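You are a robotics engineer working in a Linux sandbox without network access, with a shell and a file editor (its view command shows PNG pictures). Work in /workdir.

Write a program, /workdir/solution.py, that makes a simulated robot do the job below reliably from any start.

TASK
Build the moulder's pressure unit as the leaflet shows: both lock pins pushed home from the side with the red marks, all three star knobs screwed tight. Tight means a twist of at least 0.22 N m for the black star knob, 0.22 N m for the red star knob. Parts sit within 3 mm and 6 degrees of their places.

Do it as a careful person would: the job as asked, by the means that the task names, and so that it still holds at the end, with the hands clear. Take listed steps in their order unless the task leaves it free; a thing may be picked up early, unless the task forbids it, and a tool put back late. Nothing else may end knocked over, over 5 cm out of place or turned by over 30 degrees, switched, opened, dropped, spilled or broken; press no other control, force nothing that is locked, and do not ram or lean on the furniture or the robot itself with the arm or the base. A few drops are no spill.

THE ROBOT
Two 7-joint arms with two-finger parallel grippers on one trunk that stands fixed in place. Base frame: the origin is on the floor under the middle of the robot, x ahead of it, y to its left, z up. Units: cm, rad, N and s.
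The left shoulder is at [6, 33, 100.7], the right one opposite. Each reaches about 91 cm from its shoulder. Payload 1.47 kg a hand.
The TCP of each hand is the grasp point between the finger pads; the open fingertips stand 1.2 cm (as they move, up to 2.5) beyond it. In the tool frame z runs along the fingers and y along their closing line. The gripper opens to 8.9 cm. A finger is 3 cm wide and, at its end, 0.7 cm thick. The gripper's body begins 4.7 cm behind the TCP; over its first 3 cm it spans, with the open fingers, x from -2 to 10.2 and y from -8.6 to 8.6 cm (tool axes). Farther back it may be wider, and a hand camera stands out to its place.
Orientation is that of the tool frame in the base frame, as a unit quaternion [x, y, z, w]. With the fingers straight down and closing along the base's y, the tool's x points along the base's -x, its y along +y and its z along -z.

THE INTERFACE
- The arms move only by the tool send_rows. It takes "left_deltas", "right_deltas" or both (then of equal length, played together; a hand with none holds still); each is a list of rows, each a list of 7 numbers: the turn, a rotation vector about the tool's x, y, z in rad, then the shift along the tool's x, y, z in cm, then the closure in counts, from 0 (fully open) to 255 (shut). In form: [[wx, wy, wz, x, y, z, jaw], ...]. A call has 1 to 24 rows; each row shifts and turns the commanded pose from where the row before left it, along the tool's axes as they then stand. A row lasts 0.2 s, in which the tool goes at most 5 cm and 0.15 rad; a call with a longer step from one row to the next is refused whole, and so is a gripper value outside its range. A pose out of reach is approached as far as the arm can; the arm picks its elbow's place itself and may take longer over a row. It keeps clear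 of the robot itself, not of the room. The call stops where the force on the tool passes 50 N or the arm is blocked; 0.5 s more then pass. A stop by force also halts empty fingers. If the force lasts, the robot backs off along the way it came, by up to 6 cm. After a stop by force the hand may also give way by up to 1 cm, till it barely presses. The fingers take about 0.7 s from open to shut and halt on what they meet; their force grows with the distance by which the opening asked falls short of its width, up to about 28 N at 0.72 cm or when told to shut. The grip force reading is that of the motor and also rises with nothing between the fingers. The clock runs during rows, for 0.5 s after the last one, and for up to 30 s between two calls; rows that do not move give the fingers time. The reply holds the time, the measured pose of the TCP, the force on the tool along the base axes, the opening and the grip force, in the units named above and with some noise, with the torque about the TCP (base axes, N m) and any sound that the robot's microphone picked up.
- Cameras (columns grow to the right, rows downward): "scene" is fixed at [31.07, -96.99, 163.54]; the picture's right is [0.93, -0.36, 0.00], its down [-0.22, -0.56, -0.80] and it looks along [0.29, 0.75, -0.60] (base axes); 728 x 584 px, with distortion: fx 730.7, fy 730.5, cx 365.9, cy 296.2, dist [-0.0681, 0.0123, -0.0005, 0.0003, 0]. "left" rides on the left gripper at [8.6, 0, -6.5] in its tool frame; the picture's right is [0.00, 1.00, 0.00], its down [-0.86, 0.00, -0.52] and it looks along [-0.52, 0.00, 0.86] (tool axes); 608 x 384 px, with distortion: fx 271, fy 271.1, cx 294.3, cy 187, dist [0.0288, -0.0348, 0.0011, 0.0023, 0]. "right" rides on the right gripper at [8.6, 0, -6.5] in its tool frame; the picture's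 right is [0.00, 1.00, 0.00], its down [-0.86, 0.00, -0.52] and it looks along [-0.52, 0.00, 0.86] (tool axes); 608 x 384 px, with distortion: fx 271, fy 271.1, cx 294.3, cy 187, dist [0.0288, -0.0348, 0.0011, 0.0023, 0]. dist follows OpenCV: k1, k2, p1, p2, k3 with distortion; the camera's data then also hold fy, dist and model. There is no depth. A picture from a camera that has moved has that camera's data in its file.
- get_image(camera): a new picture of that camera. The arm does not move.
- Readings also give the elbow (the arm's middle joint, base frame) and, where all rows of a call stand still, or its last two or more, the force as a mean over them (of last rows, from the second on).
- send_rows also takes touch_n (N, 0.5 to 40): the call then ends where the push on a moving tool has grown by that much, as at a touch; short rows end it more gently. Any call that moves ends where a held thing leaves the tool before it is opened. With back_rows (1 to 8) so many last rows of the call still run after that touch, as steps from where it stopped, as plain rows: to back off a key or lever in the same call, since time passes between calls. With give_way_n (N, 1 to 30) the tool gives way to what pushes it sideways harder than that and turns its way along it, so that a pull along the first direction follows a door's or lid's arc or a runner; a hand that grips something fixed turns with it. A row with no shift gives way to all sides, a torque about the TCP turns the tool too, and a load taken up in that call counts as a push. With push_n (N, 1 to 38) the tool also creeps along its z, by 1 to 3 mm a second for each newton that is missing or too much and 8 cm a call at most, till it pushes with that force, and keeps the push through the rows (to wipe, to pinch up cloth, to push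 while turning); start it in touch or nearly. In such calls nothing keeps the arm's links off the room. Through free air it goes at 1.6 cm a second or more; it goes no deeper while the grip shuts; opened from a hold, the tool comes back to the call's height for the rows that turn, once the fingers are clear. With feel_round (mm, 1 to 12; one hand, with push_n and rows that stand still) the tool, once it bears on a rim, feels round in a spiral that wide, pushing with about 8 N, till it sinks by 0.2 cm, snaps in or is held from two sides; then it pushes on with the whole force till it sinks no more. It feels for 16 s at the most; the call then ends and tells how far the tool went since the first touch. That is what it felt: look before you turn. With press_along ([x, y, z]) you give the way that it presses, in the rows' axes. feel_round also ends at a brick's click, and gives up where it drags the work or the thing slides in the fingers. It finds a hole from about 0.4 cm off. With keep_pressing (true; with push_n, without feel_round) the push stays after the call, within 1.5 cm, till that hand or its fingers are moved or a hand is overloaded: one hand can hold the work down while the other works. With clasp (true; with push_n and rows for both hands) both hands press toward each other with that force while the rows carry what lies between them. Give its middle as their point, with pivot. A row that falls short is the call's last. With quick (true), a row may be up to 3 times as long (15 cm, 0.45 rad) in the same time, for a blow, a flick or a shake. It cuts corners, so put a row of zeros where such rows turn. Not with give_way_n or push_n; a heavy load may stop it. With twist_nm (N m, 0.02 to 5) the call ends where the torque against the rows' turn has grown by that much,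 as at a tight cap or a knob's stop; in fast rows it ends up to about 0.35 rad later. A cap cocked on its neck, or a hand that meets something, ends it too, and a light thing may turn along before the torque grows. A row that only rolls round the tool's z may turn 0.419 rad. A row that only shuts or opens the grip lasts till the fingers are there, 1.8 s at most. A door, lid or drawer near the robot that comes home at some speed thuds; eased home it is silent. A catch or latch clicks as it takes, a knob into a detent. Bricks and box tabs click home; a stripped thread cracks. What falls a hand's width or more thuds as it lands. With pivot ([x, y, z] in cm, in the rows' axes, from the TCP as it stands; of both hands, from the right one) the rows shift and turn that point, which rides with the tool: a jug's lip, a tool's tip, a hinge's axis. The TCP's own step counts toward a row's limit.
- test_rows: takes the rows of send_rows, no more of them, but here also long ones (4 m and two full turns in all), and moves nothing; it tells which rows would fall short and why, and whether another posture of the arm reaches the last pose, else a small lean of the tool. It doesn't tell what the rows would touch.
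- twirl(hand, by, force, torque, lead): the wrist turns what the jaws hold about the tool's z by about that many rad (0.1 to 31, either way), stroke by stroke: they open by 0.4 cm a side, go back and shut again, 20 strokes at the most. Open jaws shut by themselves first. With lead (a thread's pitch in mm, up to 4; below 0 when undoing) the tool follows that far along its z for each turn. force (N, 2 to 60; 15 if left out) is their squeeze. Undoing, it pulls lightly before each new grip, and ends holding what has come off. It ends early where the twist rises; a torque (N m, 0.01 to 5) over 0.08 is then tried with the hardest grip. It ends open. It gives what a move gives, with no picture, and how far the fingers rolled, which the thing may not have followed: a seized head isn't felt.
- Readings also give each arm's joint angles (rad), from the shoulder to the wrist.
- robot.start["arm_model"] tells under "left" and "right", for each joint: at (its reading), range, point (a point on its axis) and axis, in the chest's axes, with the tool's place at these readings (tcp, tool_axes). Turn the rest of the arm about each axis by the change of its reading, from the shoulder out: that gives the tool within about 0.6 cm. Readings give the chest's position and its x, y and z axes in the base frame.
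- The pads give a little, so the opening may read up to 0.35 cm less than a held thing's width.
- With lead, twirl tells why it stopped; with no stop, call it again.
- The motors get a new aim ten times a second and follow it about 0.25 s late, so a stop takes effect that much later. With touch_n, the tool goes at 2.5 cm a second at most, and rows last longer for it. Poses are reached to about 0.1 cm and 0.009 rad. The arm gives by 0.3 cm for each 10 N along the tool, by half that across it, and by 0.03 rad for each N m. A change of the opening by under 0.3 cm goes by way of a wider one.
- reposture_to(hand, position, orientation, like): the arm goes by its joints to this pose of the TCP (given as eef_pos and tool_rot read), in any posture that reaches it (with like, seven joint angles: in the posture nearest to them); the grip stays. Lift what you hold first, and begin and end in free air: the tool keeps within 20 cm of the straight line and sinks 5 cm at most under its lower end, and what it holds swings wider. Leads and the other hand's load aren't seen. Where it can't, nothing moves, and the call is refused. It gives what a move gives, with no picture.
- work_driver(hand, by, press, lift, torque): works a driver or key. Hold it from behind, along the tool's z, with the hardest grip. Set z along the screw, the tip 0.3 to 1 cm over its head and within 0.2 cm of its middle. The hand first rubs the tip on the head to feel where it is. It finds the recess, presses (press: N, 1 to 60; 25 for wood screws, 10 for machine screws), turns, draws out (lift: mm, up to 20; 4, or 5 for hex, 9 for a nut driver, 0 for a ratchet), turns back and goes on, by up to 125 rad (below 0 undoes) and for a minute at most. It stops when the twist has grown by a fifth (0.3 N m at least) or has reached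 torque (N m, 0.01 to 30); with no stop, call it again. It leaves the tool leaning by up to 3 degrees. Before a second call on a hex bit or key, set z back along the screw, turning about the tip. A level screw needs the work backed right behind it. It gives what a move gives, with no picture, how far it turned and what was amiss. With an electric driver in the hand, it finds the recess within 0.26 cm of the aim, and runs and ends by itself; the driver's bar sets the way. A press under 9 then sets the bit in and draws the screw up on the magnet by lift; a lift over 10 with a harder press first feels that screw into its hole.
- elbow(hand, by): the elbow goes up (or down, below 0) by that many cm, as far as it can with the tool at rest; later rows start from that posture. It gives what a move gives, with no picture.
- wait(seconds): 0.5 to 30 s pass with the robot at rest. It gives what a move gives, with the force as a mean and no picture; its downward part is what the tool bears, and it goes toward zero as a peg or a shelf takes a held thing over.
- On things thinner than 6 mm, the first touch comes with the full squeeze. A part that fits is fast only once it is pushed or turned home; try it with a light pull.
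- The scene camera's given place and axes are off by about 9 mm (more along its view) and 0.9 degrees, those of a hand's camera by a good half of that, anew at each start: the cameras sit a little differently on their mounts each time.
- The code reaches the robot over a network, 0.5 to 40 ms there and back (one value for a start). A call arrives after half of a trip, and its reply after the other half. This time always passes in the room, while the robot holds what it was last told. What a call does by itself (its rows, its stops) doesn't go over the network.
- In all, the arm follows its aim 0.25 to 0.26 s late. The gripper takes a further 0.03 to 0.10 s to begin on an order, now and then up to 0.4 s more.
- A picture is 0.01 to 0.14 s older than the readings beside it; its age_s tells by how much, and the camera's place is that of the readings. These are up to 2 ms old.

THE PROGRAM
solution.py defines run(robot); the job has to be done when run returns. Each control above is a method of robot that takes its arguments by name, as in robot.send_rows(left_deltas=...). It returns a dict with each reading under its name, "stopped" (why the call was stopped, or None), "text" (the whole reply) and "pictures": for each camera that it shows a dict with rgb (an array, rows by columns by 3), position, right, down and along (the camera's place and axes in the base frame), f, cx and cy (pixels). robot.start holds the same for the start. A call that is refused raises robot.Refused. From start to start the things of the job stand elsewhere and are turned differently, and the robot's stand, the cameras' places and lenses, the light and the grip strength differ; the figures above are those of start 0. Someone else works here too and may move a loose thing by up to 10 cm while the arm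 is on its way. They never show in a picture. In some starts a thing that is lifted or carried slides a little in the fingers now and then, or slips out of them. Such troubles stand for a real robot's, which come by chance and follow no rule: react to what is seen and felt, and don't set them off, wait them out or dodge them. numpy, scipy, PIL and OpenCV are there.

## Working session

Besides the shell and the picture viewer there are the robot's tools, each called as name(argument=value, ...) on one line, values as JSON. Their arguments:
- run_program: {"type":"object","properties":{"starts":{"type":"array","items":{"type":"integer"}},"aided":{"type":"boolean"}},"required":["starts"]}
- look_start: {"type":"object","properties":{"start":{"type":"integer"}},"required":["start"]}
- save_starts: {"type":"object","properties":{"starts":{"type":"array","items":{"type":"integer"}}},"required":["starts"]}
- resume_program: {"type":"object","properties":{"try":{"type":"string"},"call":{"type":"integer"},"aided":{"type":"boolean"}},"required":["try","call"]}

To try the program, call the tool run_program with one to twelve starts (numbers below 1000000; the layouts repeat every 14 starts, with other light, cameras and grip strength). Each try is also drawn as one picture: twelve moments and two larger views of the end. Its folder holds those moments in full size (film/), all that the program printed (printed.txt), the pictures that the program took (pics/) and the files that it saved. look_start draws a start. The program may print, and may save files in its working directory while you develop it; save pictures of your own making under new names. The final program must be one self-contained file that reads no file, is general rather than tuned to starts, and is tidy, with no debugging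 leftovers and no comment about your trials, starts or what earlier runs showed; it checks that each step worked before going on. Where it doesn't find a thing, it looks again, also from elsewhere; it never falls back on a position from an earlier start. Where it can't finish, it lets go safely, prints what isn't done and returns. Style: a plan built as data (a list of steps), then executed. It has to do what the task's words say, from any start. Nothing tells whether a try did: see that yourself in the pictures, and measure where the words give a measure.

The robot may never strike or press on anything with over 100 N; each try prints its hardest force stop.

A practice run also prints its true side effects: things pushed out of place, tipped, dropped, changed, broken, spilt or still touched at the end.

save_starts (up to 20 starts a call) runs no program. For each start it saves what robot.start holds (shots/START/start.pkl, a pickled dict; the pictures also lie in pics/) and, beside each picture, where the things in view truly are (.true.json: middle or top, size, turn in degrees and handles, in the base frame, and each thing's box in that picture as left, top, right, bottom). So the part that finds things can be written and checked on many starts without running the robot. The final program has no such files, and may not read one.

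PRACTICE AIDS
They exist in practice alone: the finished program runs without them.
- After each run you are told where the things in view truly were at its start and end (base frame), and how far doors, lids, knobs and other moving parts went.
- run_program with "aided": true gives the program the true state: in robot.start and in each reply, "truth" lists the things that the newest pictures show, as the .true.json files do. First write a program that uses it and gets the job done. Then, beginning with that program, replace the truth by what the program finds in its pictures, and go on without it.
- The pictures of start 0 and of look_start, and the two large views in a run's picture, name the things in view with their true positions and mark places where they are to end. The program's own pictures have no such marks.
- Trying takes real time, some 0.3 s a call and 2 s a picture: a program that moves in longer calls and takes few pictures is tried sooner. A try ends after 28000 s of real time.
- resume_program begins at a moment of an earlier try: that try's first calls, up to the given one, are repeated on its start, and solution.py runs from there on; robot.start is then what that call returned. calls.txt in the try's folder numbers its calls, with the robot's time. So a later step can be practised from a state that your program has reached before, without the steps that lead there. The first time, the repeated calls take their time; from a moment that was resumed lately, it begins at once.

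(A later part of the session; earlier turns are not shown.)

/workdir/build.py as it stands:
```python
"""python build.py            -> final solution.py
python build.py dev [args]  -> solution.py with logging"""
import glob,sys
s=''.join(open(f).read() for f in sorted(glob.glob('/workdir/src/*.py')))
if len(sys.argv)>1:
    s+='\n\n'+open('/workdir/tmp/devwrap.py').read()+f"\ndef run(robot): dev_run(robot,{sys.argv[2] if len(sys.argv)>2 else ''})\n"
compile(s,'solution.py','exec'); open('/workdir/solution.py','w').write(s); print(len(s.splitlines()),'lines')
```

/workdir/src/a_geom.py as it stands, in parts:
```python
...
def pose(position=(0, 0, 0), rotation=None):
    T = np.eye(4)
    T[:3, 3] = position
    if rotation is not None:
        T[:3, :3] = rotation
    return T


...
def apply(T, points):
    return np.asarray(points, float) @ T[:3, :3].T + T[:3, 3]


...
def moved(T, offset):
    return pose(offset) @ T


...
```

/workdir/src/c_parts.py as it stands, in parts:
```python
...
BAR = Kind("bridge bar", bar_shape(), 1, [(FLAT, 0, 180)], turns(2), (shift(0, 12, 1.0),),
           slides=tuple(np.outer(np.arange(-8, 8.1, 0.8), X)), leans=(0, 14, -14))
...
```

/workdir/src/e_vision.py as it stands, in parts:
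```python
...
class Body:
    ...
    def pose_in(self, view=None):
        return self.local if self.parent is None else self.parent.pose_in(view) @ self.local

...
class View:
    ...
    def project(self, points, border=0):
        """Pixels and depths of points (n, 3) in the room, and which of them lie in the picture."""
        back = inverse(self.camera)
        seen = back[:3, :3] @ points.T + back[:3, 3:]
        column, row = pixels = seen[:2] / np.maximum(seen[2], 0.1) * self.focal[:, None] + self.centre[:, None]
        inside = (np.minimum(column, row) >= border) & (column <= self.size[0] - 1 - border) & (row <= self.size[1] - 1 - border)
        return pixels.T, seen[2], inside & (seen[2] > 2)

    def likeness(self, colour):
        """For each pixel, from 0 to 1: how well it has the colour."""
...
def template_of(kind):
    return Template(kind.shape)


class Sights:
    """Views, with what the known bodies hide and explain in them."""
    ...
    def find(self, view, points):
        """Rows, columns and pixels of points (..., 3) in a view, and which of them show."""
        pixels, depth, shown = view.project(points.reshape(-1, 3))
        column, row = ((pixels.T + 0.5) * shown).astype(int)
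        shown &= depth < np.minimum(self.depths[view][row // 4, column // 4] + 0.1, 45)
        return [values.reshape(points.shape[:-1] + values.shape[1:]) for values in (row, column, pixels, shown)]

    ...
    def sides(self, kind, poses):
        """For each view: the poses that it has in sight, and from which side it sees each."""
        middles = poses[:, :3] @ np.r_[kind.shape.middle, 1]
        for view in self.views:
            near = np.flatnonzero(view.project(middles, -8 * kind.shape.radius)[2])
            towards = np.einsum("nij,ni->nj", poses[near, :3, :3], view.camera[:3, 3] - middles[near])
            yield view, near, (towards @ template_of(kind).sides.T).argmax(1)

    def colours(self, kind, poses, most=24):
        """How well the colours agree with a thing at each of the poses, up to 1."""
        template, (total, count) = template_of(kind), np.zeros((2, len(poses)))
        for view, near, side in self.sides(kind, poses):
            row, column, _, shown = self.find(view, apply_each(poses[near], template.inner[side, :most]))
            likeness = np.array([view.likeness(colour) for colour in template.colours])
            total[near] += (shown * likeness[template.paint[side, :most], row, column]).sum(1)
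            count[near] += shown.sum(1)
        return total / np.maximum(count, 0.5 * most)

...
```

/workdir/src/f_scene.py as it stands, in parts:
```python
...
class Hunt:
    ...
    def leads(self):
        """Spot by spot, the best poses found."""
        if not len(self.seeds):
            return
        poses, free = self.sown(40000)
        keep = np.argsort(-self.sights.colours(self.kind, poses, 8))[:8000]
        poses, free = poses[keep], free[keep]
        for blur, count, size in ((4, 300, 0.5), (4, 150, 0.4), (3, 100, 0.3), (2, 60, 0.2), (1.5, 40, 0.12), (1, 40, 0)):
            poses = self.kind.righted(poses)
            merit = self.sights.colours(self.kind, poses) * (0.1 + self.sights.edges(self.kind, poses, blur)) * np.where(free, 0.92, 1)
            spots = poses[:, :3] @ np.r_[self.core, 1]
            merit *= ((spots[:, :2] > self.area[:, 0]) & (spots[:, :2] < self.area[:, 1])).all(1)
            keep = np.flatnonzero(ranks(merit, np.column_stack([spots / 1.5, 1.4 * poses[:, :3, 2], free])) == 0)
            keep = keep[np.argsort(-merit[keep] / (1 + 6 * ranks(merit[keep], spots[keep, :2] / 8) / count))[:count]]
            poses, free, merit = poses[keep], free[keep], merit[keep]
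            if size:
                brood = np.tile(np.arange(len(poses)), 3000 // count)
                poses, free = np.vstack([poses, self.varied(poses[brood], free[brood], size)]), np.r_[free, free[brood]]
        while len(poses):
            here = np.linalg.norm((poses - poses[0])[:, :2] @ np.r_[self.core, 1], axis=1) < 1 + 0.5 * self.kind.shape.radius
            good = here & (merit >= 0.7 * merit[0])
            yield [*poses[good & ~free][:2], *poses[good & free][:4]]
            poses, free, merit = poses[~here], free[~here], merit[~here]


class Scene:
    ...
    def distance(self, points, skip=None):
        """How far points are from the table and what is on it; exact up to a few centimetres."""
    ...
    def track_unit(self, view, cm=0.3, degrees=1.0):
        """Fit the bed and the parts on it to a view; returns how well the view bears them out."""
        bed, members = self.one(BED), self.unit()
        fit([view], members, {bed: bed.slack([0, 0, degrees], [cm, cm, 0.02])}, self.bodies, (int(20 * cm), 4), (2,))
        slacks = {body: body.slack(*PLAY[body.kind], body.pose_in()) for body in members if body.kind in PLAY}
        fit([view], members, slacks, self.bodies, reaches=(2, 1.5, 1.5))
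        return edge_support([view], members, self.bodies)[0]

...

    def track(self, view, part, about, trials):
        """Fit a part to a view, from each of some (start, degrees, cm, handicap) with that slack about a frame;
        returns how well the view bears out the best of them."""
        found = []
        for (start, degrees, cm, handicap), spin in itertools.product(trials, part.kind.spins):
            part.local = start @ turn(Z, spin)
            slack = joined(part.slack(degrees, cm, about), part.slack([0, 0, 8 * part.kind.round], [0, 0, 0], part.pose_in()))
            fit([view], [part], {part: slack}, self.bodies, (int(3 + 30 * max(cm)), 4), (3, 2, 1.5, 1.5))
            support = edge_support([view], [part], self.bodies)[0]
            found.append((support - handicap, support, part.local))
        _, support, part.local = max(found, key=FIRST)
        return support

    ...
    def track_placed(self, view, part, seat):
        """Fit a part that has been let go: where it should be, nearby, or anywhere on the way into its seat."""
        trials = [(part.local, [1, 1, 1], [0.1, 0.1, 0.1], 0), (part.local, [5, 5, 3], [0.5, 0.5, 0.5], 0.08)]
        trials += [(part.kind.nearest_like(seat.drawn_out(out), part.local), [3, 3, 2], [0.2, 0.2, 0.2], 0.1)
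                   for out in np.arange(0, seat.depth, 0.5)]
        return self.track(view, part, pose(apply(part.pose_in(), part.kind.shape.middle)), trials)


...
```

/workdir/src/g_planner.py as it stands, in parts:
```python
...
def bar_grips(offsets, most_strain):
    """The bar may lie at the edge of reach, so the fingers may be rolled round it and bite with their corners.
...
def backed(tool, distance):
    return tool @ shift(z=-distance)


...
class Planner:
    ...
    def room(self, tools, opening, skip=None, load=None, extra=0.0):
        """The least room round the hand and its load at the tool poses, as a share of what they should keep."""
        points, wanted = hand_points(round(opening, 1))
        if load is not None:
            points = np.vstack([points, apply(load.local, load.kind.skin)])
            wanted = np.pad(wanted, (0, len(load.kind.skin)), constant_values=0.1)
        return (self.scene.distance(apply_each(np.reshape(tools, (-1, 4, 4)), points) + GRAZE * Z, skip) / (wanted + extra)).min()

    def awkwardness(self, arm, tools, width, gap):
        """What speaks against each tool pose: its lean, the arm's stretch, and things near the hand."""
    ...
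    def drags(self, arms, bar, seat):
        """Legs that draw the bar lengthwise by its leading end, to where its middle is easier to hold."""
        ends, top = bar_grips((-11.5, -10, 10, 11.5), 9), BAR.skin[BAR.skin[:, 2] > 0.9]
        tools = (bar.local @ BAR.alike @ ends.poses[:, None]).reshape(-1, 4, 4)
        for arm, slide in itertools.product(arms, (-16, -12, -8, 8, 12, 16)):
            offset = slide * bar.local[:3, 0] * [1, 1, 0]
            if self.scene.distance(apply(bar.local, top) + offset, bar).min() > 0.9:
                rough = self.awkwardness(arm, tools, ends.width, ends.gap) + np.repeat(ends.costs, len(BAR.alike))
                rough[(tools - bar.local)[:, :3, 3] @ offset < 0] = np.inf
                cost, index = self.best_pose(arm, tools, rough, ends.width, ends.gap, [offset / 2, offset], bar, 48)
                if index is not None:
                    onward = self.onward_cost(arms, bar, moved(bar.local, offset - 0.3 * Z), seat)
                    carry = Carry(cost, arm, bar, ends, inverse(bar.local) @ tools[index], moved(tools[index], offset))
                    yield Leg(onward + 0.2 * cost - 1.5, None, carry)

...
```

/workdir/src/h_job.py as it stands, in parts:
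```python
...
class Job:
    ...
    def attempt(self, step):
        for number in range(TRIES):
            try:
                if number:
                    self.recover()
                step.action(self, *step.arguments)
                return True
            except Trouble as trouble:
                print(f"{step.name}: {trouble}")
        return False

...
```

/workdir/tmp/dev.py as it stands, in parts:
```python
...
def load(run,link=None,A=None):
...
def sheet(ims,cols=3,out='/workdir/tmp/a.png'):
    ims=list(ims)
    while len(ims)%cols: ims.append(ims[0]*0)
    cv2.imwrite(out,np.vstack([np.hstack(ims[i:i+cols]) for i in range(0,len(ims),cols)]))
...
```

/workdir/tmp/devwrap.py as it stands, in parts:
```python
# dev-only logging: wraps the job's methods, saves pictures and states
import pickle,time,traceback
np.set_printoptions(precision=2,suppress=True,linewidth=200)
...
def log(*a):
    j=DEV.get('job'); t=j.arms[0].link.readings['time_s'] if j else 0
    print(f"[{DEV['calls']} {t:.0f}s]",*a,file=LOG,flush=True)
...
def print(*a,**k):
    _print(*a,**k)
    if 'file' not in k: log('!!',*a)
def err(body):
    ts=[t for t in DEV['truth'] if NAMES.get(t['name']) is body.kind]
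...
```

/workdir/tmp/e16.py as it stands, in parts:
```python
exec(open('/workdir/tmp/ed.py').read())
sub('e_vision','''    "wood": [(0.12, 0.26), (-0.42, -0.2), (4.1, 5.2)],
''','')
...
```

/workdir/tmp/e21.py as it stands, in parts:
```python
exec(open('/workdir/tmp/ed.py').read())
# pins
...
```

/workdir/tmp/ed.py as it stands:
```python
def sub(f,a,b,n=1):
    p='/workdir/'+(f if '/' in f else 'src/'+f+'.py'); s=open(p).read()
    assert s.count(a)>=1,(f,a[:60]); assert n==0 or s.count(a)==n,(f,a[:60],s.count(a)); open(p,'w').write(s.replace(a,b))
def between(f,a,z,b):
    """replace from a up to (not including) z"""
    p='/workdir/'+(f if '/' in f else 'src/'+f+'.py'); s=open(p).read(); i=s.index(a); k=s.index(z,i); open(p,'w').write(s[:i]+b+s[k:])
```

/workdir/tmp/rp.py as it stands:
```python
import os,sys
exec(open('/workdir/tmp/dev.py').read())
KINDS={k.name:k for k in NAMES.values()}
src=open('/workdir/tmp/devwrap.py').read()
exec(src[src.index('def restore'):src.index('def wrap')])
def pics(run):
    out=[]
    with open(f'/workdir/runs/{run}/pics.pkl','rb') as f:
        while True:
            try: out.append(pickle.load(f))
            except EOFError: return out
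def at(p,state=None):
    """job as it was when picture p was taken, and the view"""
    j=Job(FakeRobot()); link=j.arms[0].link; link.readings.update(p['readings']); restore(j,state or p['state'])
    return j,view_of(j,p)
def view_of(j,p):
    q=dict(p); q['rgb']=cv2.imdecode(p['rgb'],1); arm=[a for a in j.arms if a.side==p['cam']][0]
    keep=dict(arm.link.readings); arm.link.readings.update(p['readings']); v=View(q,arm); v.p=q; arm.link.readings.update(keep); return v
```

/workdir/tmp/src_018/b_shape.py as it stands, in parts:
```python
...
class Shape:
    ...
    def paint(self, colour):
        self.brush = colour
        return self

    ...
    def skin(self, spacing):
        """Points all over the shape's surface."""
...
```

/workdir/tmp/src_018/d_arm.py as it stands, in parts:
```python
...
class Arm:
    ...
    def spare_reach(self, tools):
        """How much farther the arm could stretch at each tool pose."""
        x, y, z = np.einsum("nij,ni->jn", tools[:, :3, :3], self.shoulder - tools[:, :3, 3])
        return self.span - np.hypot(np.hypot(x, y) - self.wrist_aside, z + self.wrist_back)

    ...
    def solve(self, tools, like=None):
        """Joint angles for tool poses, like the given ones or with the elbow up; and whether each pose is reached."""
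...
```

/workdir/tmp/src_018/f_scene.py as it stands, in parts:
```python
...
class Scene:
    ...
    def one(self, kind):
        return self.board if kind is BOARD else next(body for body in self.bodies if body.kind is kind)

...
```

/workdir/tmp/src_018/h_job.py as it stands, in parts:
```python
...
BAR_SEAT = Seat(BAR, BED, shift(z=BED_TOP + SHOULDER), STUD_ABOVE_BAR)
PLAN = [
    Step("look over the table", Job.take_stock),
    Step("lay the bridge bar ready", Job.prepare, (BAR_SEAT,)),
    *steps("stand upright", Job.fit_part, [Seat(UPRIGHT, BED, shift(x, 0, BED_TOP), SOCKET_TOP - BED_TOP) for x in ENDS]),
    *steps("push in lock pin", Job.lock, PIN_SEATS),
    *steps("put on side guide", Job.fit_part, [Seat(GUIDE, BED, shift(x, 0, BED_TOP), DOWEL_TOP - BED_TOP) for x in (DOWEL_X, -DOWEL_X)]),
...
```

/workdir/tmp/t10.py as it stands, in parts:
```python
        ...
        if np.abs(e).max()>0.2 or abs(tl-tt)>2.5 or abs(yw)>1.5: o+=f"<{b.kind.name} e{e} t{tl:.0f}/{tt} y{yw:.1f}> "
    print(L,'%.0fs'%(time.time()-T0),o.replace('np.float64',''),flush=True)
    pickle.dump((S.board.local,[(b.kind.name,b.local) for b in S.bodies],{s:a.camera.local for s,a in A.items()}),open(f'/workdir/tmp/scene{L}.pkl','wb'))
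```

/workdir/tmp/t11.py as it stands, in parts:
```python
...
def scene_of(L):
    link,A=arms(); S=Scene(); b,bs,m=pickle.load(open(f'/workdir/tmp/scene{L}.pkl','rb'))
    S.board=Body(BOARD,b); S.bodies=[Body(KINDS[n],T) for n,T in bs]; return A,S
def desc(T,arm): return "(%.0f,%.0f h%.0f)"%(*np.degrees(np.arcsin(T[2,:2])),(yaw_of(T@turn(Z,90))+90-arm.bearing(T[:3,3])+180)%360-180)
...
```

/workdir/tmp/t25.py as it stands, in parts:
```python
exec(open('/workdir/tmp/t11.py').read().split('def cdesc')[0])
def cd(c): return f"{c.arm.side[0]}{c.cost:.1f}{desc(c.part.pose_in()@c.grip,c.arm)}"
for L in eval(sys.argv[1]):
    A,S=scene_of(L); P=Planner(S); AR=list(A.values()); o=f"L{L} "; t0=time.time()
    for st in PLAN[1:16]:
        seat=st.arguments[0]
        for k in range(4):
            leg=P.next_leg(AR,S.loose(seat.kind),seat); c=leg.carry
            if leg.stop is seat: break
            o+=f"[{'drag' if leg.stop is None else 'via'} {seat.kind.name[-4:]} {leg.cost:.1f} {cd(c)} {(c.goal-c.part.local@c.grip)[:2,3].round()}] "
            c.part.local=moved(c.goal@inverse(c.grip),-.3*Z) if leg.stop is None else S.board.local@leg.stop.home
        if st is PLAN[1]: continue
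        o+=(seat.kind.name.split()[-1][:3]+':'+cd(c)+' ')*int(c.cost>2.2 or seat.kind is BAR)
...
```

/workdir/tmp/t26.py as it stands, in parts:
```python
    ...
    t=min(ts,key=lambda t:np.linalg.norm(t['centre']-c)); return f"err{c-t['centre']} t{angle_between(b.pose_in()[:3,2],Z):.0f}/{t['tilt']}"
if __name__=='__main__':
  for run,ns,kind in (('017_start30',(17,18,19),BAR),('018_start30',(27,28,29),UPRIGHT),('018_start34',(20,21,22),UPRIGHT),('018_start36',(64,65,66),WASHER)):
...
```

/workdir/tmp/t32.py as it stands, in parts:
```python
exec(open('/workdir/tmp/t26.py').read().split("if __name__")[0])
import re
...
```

View /workdir/tmp/a.png

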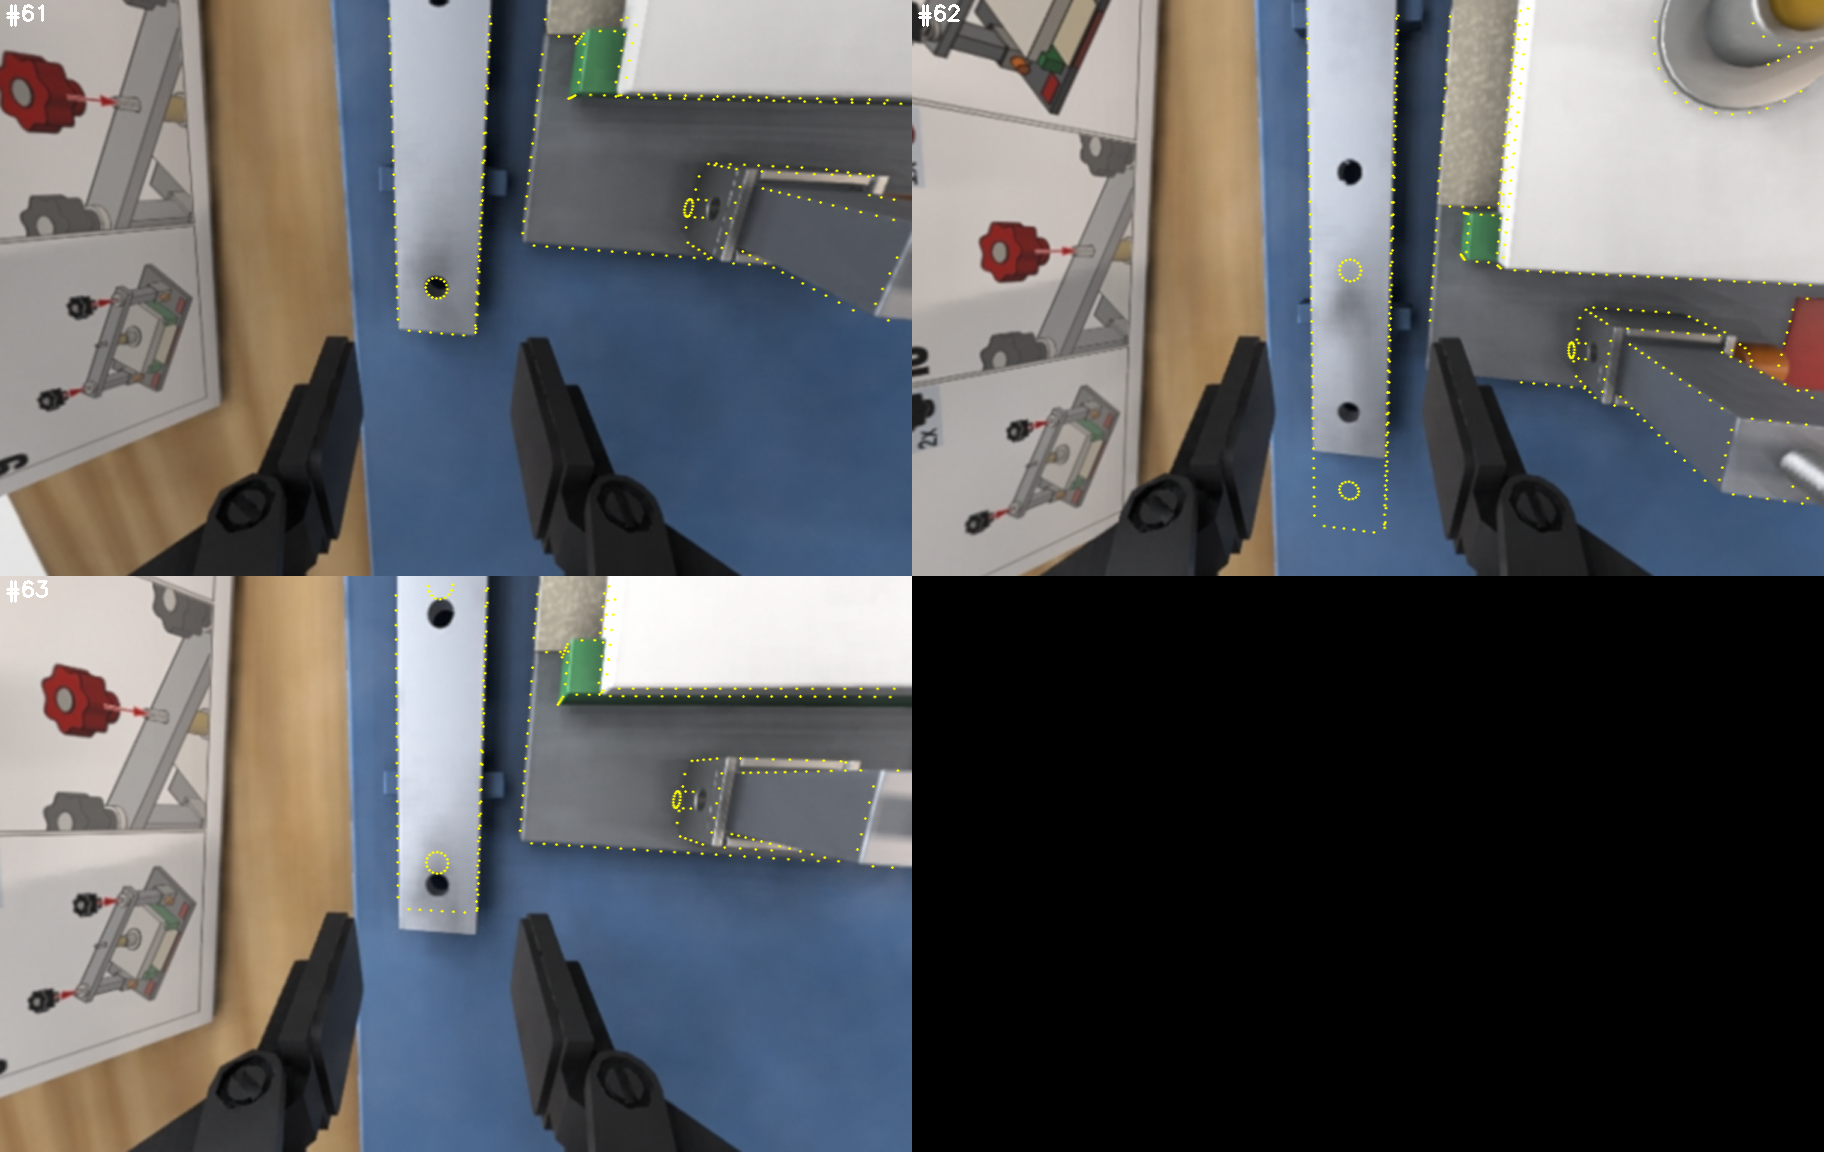

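```bash
cd /workdir; export OMP_NUM_THREADS=1 OPENBLAS_NUM_THREADS=1; cat > tmp/e22.py <<'E'
exec(open('/workdir/tmp/ed.py').read())
sub('f_scene','def track(self, view, part, about, trials):','def track(self, view, part, about, trials, sights=None):')
sub('f_scene','''            found.append((support - handicap''','''            if sights:
                support *= min(1, 0.3 + sights.colours(part.kind, part.pose_in()[None])[0])
            found.append((support - handicap''')
sub('f_scene','''        return self.track(view, part, pose(apply(part.pose_in(), part.kind.shape.middle)), trials)''','''        sights = Sights([view], [body for body in self.bodies if body is not part])
        return self.track(view, part, pose(apply(part.pose_in(), part.kind.shape.middle)), trials, sights)''')
E
python tmp/e22.py; (python tmp/t32.py 018_start31 018_start38 016_start7 > tmp/o1.txt 2>&1 &  python tmp/t32.py 018_start29 018_start36 016_start5 > tmp/o2.txt 2>&1; wait); cat tmp/o1.txt tmp/o2.txt | sed 's/np.float64//g' | cut -c1-150; (python tmp/t25.py 'range(0,7)' > tmp/o1.txt 2>&1 &  python tmp/t25.py 'range(7,14)' > tmp/o2.txt 2>&1; wait); cat tmp/o1.txt tmp/o2.txt | cut -c1-330
```

```text
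   018_start31 lock pin 33 old 0.81 new 0.38 err[-0.05  0.02  0.08] t90/90 err[-0.05  0.02  0.08] 0.03025689418381594
   018_start31 lock pin 39 old 0.83 new 0.39 err[ 0.06 -0.07  0.06] t90/90 err[ 0.06 -0.07  0.06] 0.013807363586308075
   018_start31 lock pin 88 old 0.79 new 0.79 err[ 0.   -0.03  0.24] t86/90 err[ 0.   -0.03  0.24] 0.027619020992780463
018_start31 22 30s
   018_start38 upright 24 old 0.76 new 0.76 err[-0.12 -0.03 -0.49] t0/0 err[-0.12 -0.03 -0.49] -0.5343518381147876
   018_start38 lock pin 33 old 0.00 new 0.26 err[-0.92 -0.12  0.17] t90/90 err[ 0.01 -0.05  0.14] 0.9347578092738438
   018_start38 lock pin 42 old 0.48 new 0.82 err[ 0.04  0.03 -0.04] t86/94 err[ 1.18 -0.    0.08] 0.9549326211644105
   018_start38 side guide 50 old 0.83 new 0.83 err[0.08 0.07 0.31] t4/0 err[0.08 0.07 0.31] 0.32761065646548815
018_start38 24 26s
   016_start7 upright 26 old 0.87 new 0.26 err[ 0.05 -0.01  0.04] t90/90 err[ 0.05 -0.01  0.04] None
   016_start7 lock pin 31 old 0.75 new 0.35 err[-0.01 -0.05  0.  ] t90/90 err[-0.01 -0.05  0.  ] None
   016_start7 pressure plate 45 old 0.95 new 0.64 err[-0.13 -0.17 -0.25] t4/0 err[-0.24 -0.11 -0.3 ] None
   016_start7 pressure plate 46 old 0.80 new 0.45 err[-0.11 -0.03 -0.01] t0/0 err[-0.26 -0.11 -0.38] None
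   016_start7 pressure plate 47 old 0.87 new 0.77 err[-0.09 -0.03 -0.04] t0/0 err[-0.09 -0.03 -0.04] None
   016_start7 gap sleeve 50 old 0.70 new 0.77 err[-0.08  0.07  0.02] t5/0 err[-0.11  0.05  0.08] 5.27905771490676
016_start7 21 20s
   018_start29 upright 25 old 0.80 new 0.80 err[0.1  0.   0.48] t2/0 err[0.1  0.   0.48] 0.417793950457958
   018_start29 lock pin 34 old 0.97 new 0.52 err[-0.62 -0.05  0.01] t90/90 err[-0.05 -0.05  0.07] 0.5770147204325782
   018_start29 lock pin 40 old 0.68 new 0.20 err[ 0.01 -0.07  0.01] t90/90 err[ 0.01 -0.07  0.01] 0.03221925171349138
   018_start29 gap sleeve 58 old 0.93 new 0.59 err[ 0.    0.07 -0.05] t0/0 err[-0.06 -0.05 -0.14] -0.00422271155170062
018_start29 22 30s
   018_start36 lock pin 31 old 0.90 new 0.46 err[-0.47 -0.03 -0.02] t90/90 err[ 0.05 -0.03  0.  ] 0.528406751549519
   018_start36 lock pin 37 old 0.58 new 0.82 err[-0.02 -0.03  0.06] t88/94 err[ 1.19 -0.04  0.1 ] 1.0071154083502094
   018_start36 side guide 49 old 0.81 new 0.81 err[0.09 0.03 0.21] t3/0 err[0.09 0.03 0.21] 0.22376777052630592
   018_start36 gap sleeve 57 old 0.97 new 0.61 err[-0.21 -0.15 -0.37] t7/0 err[-0.21 -0.15 -0.37] None
   018_start36 gap sleeve 58 old 0.95 new 0.88 err[ 0.11 -0.05 -0.18] t1/0 err[ 0.11 -0.05 -0.05] -0.14564533174359173
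   018_start36 washer 70 old 0.95 new 0.95 err[0.08 0.03 0.21] t4/0 err[0.07 0.03 0.21] 0.2275260212669361
018_start36 13 10s
   016_start5 upright 25 old 0.97 new 0.63 err[-0.02  0.05  0.05] t90/90 err[-0.02  0.02  0.1 ] None
   016_start5 lock pin 29 old 0.96 new 0.45 err[-0.05  0.05  0.03] t90/90 err[-0.05  0.05  0.03] None
   016_start5 pressure plate 41 old 0.95 new 0.67 err[-0.06 -0.05 -0.08] t0/0 err[-0.07 -0.15 -0.17] None
   016_start5 bridge bar 49 old 0.95 new 0.88 err[ 0.05 -0.01 -0.01] t0/0 err[ 0.05 -0.01 -0.01] None
016_start5 19 18s
L0 pin:l2.5(0,-15 h-134) pin:r2.8(0,0 h174) bar:l2.5(29,-12 h-73)  38s
L1 bar:l4.1(39,-15 h-70)  97s
L2 bar:l3.6(29,-15 h-69)  42s
Traceback (most recent call last):
  File "/workdir/tmp/t25.py", line 8, in <module>
    leg=P.next_leg(AR,S.loose(seat.kind),seat); c=leg.carry
  File "/workdir/src/g_planner.py", line 282, in next_leg
    raise Trouble(f"there is no way to take the {part.kind.name}")
Trouble: there is no way to take the bridge bar
L7 bar:l3.7(29,-16 h-68) [via knob 5.1 r6.1(60,-0 h-1) [-21. -11.]] kno:r3.4(-20,0 h84)  85s
L8 bar:l2.4(29,-12 h-73) [via knob 3.7 r4.7(70,0 h6) [-11.  12.]] kno:r3.5(-20,0 h-95)  142s
L9 bar:l2.7(29,-13 h-73)  36s
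L10 [drag  bar 1.7 l5.4(10,-9 h-84) [ 0. 12.]] bar:l2.1(20,-9 h-85)  73s
L11 gui:l2.2(10,-11 h-93) bar:l3.2(29,-13 h-74)  38s
L12 bar:l3.1(20,-12 h-73)  43s
L13 bar:l3.6(29,-15 h-69)  54s
```

```bash
cd /workdir; export OMP_NUM_THREADS=1 OPENBLAS_NUM_THREADS=1; cat > tmp/t33.py <<'E'
exec(open('/workdir/tmp/t26.py').read().split("if __name__")[0])
ims=[]
for run,n,k in (('018_start31',33,4),('018_start29',34,4),('018_start29',58,9)):
    P=pics(run); seat=PLAN[k].arguments[0]; p=P[n]; j,v=at(p); S=j.scene; part=j.seated[seat]; e=part.local; S.track_unit(v); part.local=e
    u=v.project(part.pose_in()[None,:3,3])[0][0]; kind=part.kind
    si=Sights([v],[b for b in S.bodies if b is not part]); t=template_of(kind)
    _,near,side=next(si.sides(kind,part.pose_in()[None])); row,col,px,sh=si.find(v,apply(part.pose_in(),t.inner[side[0]]))
    lk=v.likeness(kind.colour); print(sh.sum(),t.paint[side[0]][sh],lk[row,col][sh],[m[row,col][sh][:6] for m in v.maps[None]])
    im=cv2.resize(v.image[...,::-1].astype(np.uint8),None,fx=5,fy=5)
    for q,s in zip(px,sh): cv2.circle(im,tuple(((q+.5)*5).astype(int)),3,(0,255,0) if s else (0,0,255),-1)
    ims.append(cv2.getRectSubPix(im,(500,400),tuple(map(float,u*5))))
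sheet(ims,3)
E
python tmp/t33.py; python - <<'E'
import pickle,numpy as np
np.set_printoptions(precision=3,suppress=True)
for d in('tmp','tmp/old_scenes'): print([T for n,T in pickle.load(open(d+'/scene3.pkl','rb'))[1] if 'bar' in n][0][:3])
E
```

```text
1 [0] [1.] [array([0.57], dtype=float32), array([-0.83], dtype=float32), array([3.97], dtype=float32)]
1 [0] [1.] [array([0.62], dtype=float32), array([-1.07], dtype=float32), array([4.15], dtype=float32)]
5 [0 0 0 0 0] [1. 1. 1. 1. 1.] [array([0.22, 0.24, 0.22, 0.24, 0.21], dtype=float32), array([-0.8 , -0.87, -0.77, -0.87, -0.68], dtype=float32), array([4.36, 4.29, 4.24, 4.36, 4.36], dtype=float32)]
[[-0.001  1.    -0.006 81.511]
 [-1.    -0.001  0.001  4.527]
 [ 0.001  0.006  1.    76.008]]
[[-0.001  1.    -0.01  81.516]
 [-1.    -0.001  0.     4.525]
 [ 0.     0.01   1.    75.994]]
```

View /workdir/tmp/a.png

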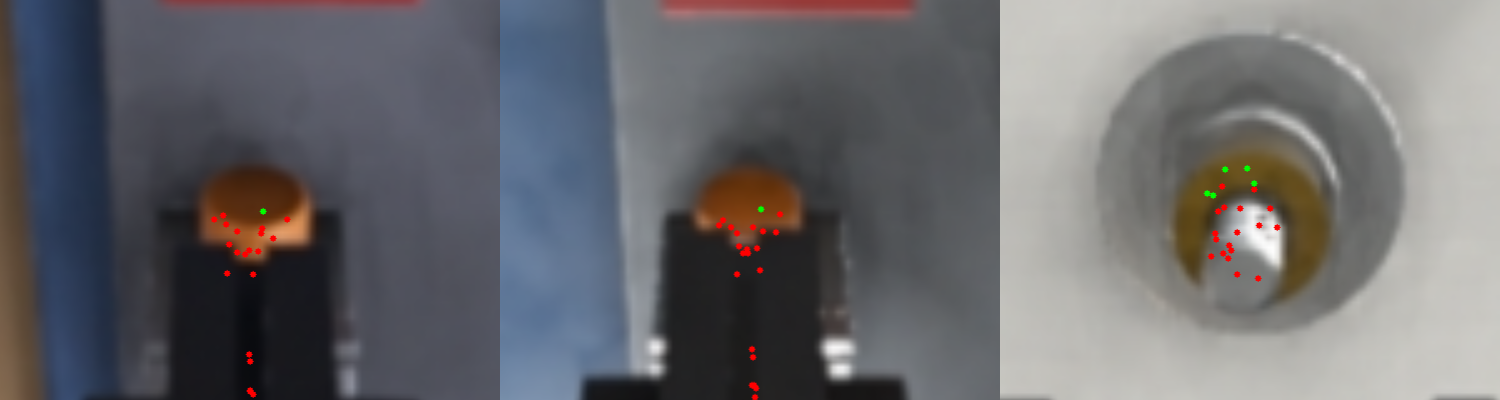

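```bash
cd /workdir; export OMP_NUM_THREADS=1 OPENBLAS_NUM_THREADS=1; cat > tmp/e23.py <<'E'
exec(open('/workdir/tmp/ed.py').read())
sub('e_vision','''    def colours(self, kind, poses, most=24):
        """How well the colours agree with a thing at each of the poses, up to 1."""''','''    def colours(self, kind, poses, most=24, least=12):
        """How well the colours agree with a thing at each of the poses, up to 1; judged by so many of its points."""''')
sub('e_vision','np.maximum(count, 0.5 * most)','np.maximum(count, least)')
sub('f_scene','self.sights.colours(self.kind, poses, 8)','self.sights.colours(self.kind, poses, 8, 4)')
sub('f_scene','sights.colours(part.kind, part.pose_in()[None])[0])','sights.colours(part.kind, part.pose_in()[None], least=1)[0])')
E
python tmp/e23.py; cat > tmp/t33.py <<'E'
exec(open('/workdir/tmp/t11.py').read().split('def cdesc')[0])
A,S=scene_of(3); P=Planner(S); AR=list(A.values()); bar=S.one(BAR)
old=P.best_pose
def bp(arm,tools,rough,*a):
    r=old(arm,tools,rough,*a)
    if len(a)>4: print(arm.side,a[2][1],np.isfinite(rough).sum(),r)
    return r
P.best_pose=bp
print([(l.cost) for l in P.drags(AR,bar,BAR_SEAT)])
top=BAR.skin[BAR.skin[:,2]>.9]
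print([S.distance(apply(bar.local,top)+s*bar.local[:3,0]*[1,1,0],bar).min().round(2) for s in(-16,-12,-8,8,12,16)])
E
(python tmp/t32.py 018_start31 018_start38 018_start29 > tmp/o1.txt 2>&1 &  python tmp/t33.py > tmp/o2.txt 2>&1; wait); cat tmp/o1.txt tmp/o2.txt | sed 's/np.float64//g' | cut -c1-150
```

```text
   018_start31 lock pin 88 old 0.79 new 0.79 err[ 0.   -0.03  0.24] t86/90 err[ 0.   -0.03  0.24] 0.027619020992780463
018_start31 22 25s
   018_start38 upright 24 old 0.76 new 0.76 err[-0.12 -0.03 -0.49] t0/0 err[-0.12 -0.03 -0.49] -0.5343518381147876
   018_start38 lock pin 33 old 0.00 new 0.32 err[-0.92 -0.12  0.17] t90/90 err[ 0.01 -0.05  0.14] 0.9347578092738438
   018_start38 lock pin 42 old 0.48 new 0.82 err[ 0.04  0.03 -0.04] t86/94 err[ 1.18 -0.    0.08] 0.9549326211644105
   018_start38 side guide 50 old 0.83 new 0.83 err[0.08 0.07 0.31] t4/0 err[0.08 0.07 0.31] 0.32761065646548815
018_start38 24 24s
   018_start29 upright 25 old 0.80 new 0.80 err[0.1  0.   0.48] t2/0 err[0.1  0.   0.48] 0.417793950457958
   018_start29 lock pin 40 old 0.68 new 0.40 err[-0.83 -0.1   0.14] t91/90 err[ 0.01 -0.07  0.01] 0.8687664908533796
018_start29 22 22s
left [ 0.01 16.   -0.  ] 79 (inf, None)
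left [ 0.01 12.   -0.  ] 79 (inf, None)
left [ 0.01  8.   -0.  ] 79 (inf, None)
right [ 0.01 16.   -0.  ] 0 (inf, None)
right [ 0.01 12.   -0.  ] 0 (inf, None)
right [ 0.01  8.   -0.  ] 0 (inf, None)
[]
[(1.0), (1.0), (1.0), (0.71), (0.71), (0.7)]
```

```bash
cd /workdir; export OMP_NUM_THREADS=1 OPENBLAS_NUM_THREADS=1; cat >> tmp/t33.py <<'E'
ends=bar_grips((-11.5,-10,10,11.5),9); tools=(bar.local@BAR.alike@ends.poses[:,None]).reshape(-1,4,4); arm=A['left']; off=12*Y
rough=P.awkwardness(arm,tools,ends.width,ends.gap)+np.repeat(ends.costs,2); rough[(tools-bar.local)[:,:3,3]@off<0]=np.inf
for i in np.argsort(rough)[:79:5]:
    t=tools[i]; hold=[moved(t,o) for o in(0*off,off/2,off)]; lv=[backed(t,s*6) for s in(0,.25,.6,1)]
    print('%.1f'%rough[i],desc(t,arm),t[:3,3],'%.2f %.2f'%(P.room(lv,4.4),P.room(hold,3.3,bar)),arm.solve([t,hold[-1],lv[-1]])[1],arm.spare_reach(np.array([t,lv[-1]])))
print([(b.kind.name,b.local[:3,3]) for b in S.bodies if b.local[1,3]>5])
E
python tmp/t33.py | tail -17 | cut -c1-250
```

```text
6.2 (10,-12 h-76) [81.09 14.55 78.42] 0.15 0.88 [ True  True  True] [0.77 1.98]
7.0 (10,-15 h-76) [80.95 14.55 78.55] 0.11 0.98 [ True  True  True] [2.01 3.57]
7.4 (-0,15 h104) [81.01 14.53 78.34] 0.30 0.98 [ True  True  True] [1.13 2.45]
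7.7 (0,-15 h-77) [81.01 16.03 78.34] 0.31 0.98 [ True  True  True] [1.5  2.83]
7.9 (0,-15 h-76) [80.98 14.53 78.44] 0.23 1.20 [ True  True  True] [1.16 2.46]
8.3 (-0,18 h104) [80.91 14.53 78.32] 0.21 0.75 [ True  True  True] [2.3  3.98]
8.5 (-0,15 h103) [80.98 16.03 78.44] 0.25 1.20 [ True  True  True] [1.53 2.84]
8.8 (29,-12 h-77) [81.05 16.25 78.61] 0.20 0.88 [ True  True  True] [1.44 2.72]
9.3 (20,-12 h-76) [81.01 14.57 78.81] 0.15 1.38 [ True  True  True] [1.3  2.62]
10.0 (-29,12 h104) [81.05 14.75 78.62] 0.19 0.79 [ True  True  True] [1.31 2.66]
10.7 (-20,12 h104) [81.01 14.57 78.81] 0.15 1.09 [ True  True  True] [1.3  2.62]
11.4 (38,-15 h-77) [80.93 15.1  78.62] 0.14 0.76 [ True  True  True] [1.94 3.42]
12.0 (-29,15 h104) [80.93 14.75 78.65] 0.12 0.76 [ True  True  True] [2.41 4.07]
12.5 (29,-12 h-77) [81.   16.25 78.86] 0.71 1.44 [ True  True  True] [1.51 2.76]
13.1 (38,-15 h-77) [80.91 15.1  78.72] 0.11 0.98 [ True  True  True] [1.97 3.45]
13.7 (-29,12 h104) [81.   14.75 78.86] 0.20 0.83 [ True  True  True] [1.38 2.7 ]
[('bed', array([66.52,  7.2 , 74.98])), ('pressure plate', array([68.22, 26.29, 75.03])), ('side guide', array([66.52, 36.49, 75.06])), ('side guide', array([59.71, 47.34, 74.74]))]
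```

```bash
cd /workdir; export OMP_NUM_THREADS=1 OPENBLAS_NUM_THREADS=1; python - <<'E'
exec(open('/workdir/tmp/ed.py').read())
sub('g_planner','[offset / 2, offset], bar, 48)','[offset / 2, offset], bar, 200)')
sub('g_planner','self.scene.distance(apply(bar.local, top) + offset, bar).min() > 0.9','self.scene.distance(apply(bar.local, top) + offset + 0.15 * Z, bar).min() > 0.9')
sub('h_job','''            except Trouble as trouble:
                print(f"{step.name}: {trouble}")''','''            except Exception as trouble:
                print(f"{step.name}: {trouble}")''')
sub('tmp/devwrap.py',"    if 'file' not in k: log('!!',*a)","    if 'file' not in k: log('!!',*a)\n    if sys.exc_info()[0] not in (None,Trouble) and 'file' not in k: log(traceback.format_exc())")
sub('tmp/devwrap.py','import pickle,time,traceback','import pickle,time,traceback,sys')
E
(python tmp/t25.py '(3,4)' > tmp/o1.txt 2>&1 &  python tmp/t25.py '(5,6)' > tmp/o2.txt 2>&1; wait); cat tmp/o1.txt tmp/o2.txt | cut -c1-330; python build.py dev; rm -rf tmp/src_019; cp -r src tmp/src_019
```

```text
L3 [drag  bar 2.8 l10.8(29,-12 h-77) [ 0. 16.]] pin:l3.7(47,15 h52) sle:l4.3(60,0 h54) bar:l2.1(20,-9 h-81)  117s
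L4 bar:l2.6(19,-13 h-73)  36s
L5 pin:l2.9(0,-15 h-134) [drag  bar 1.6 l5.4(20,-10 h-80) [ 0. 16.]] bar:l2.0(20,-10 h-84)  36s
L6 bar:l2.1(20,-12 h-76)  43s
2195 lines
```

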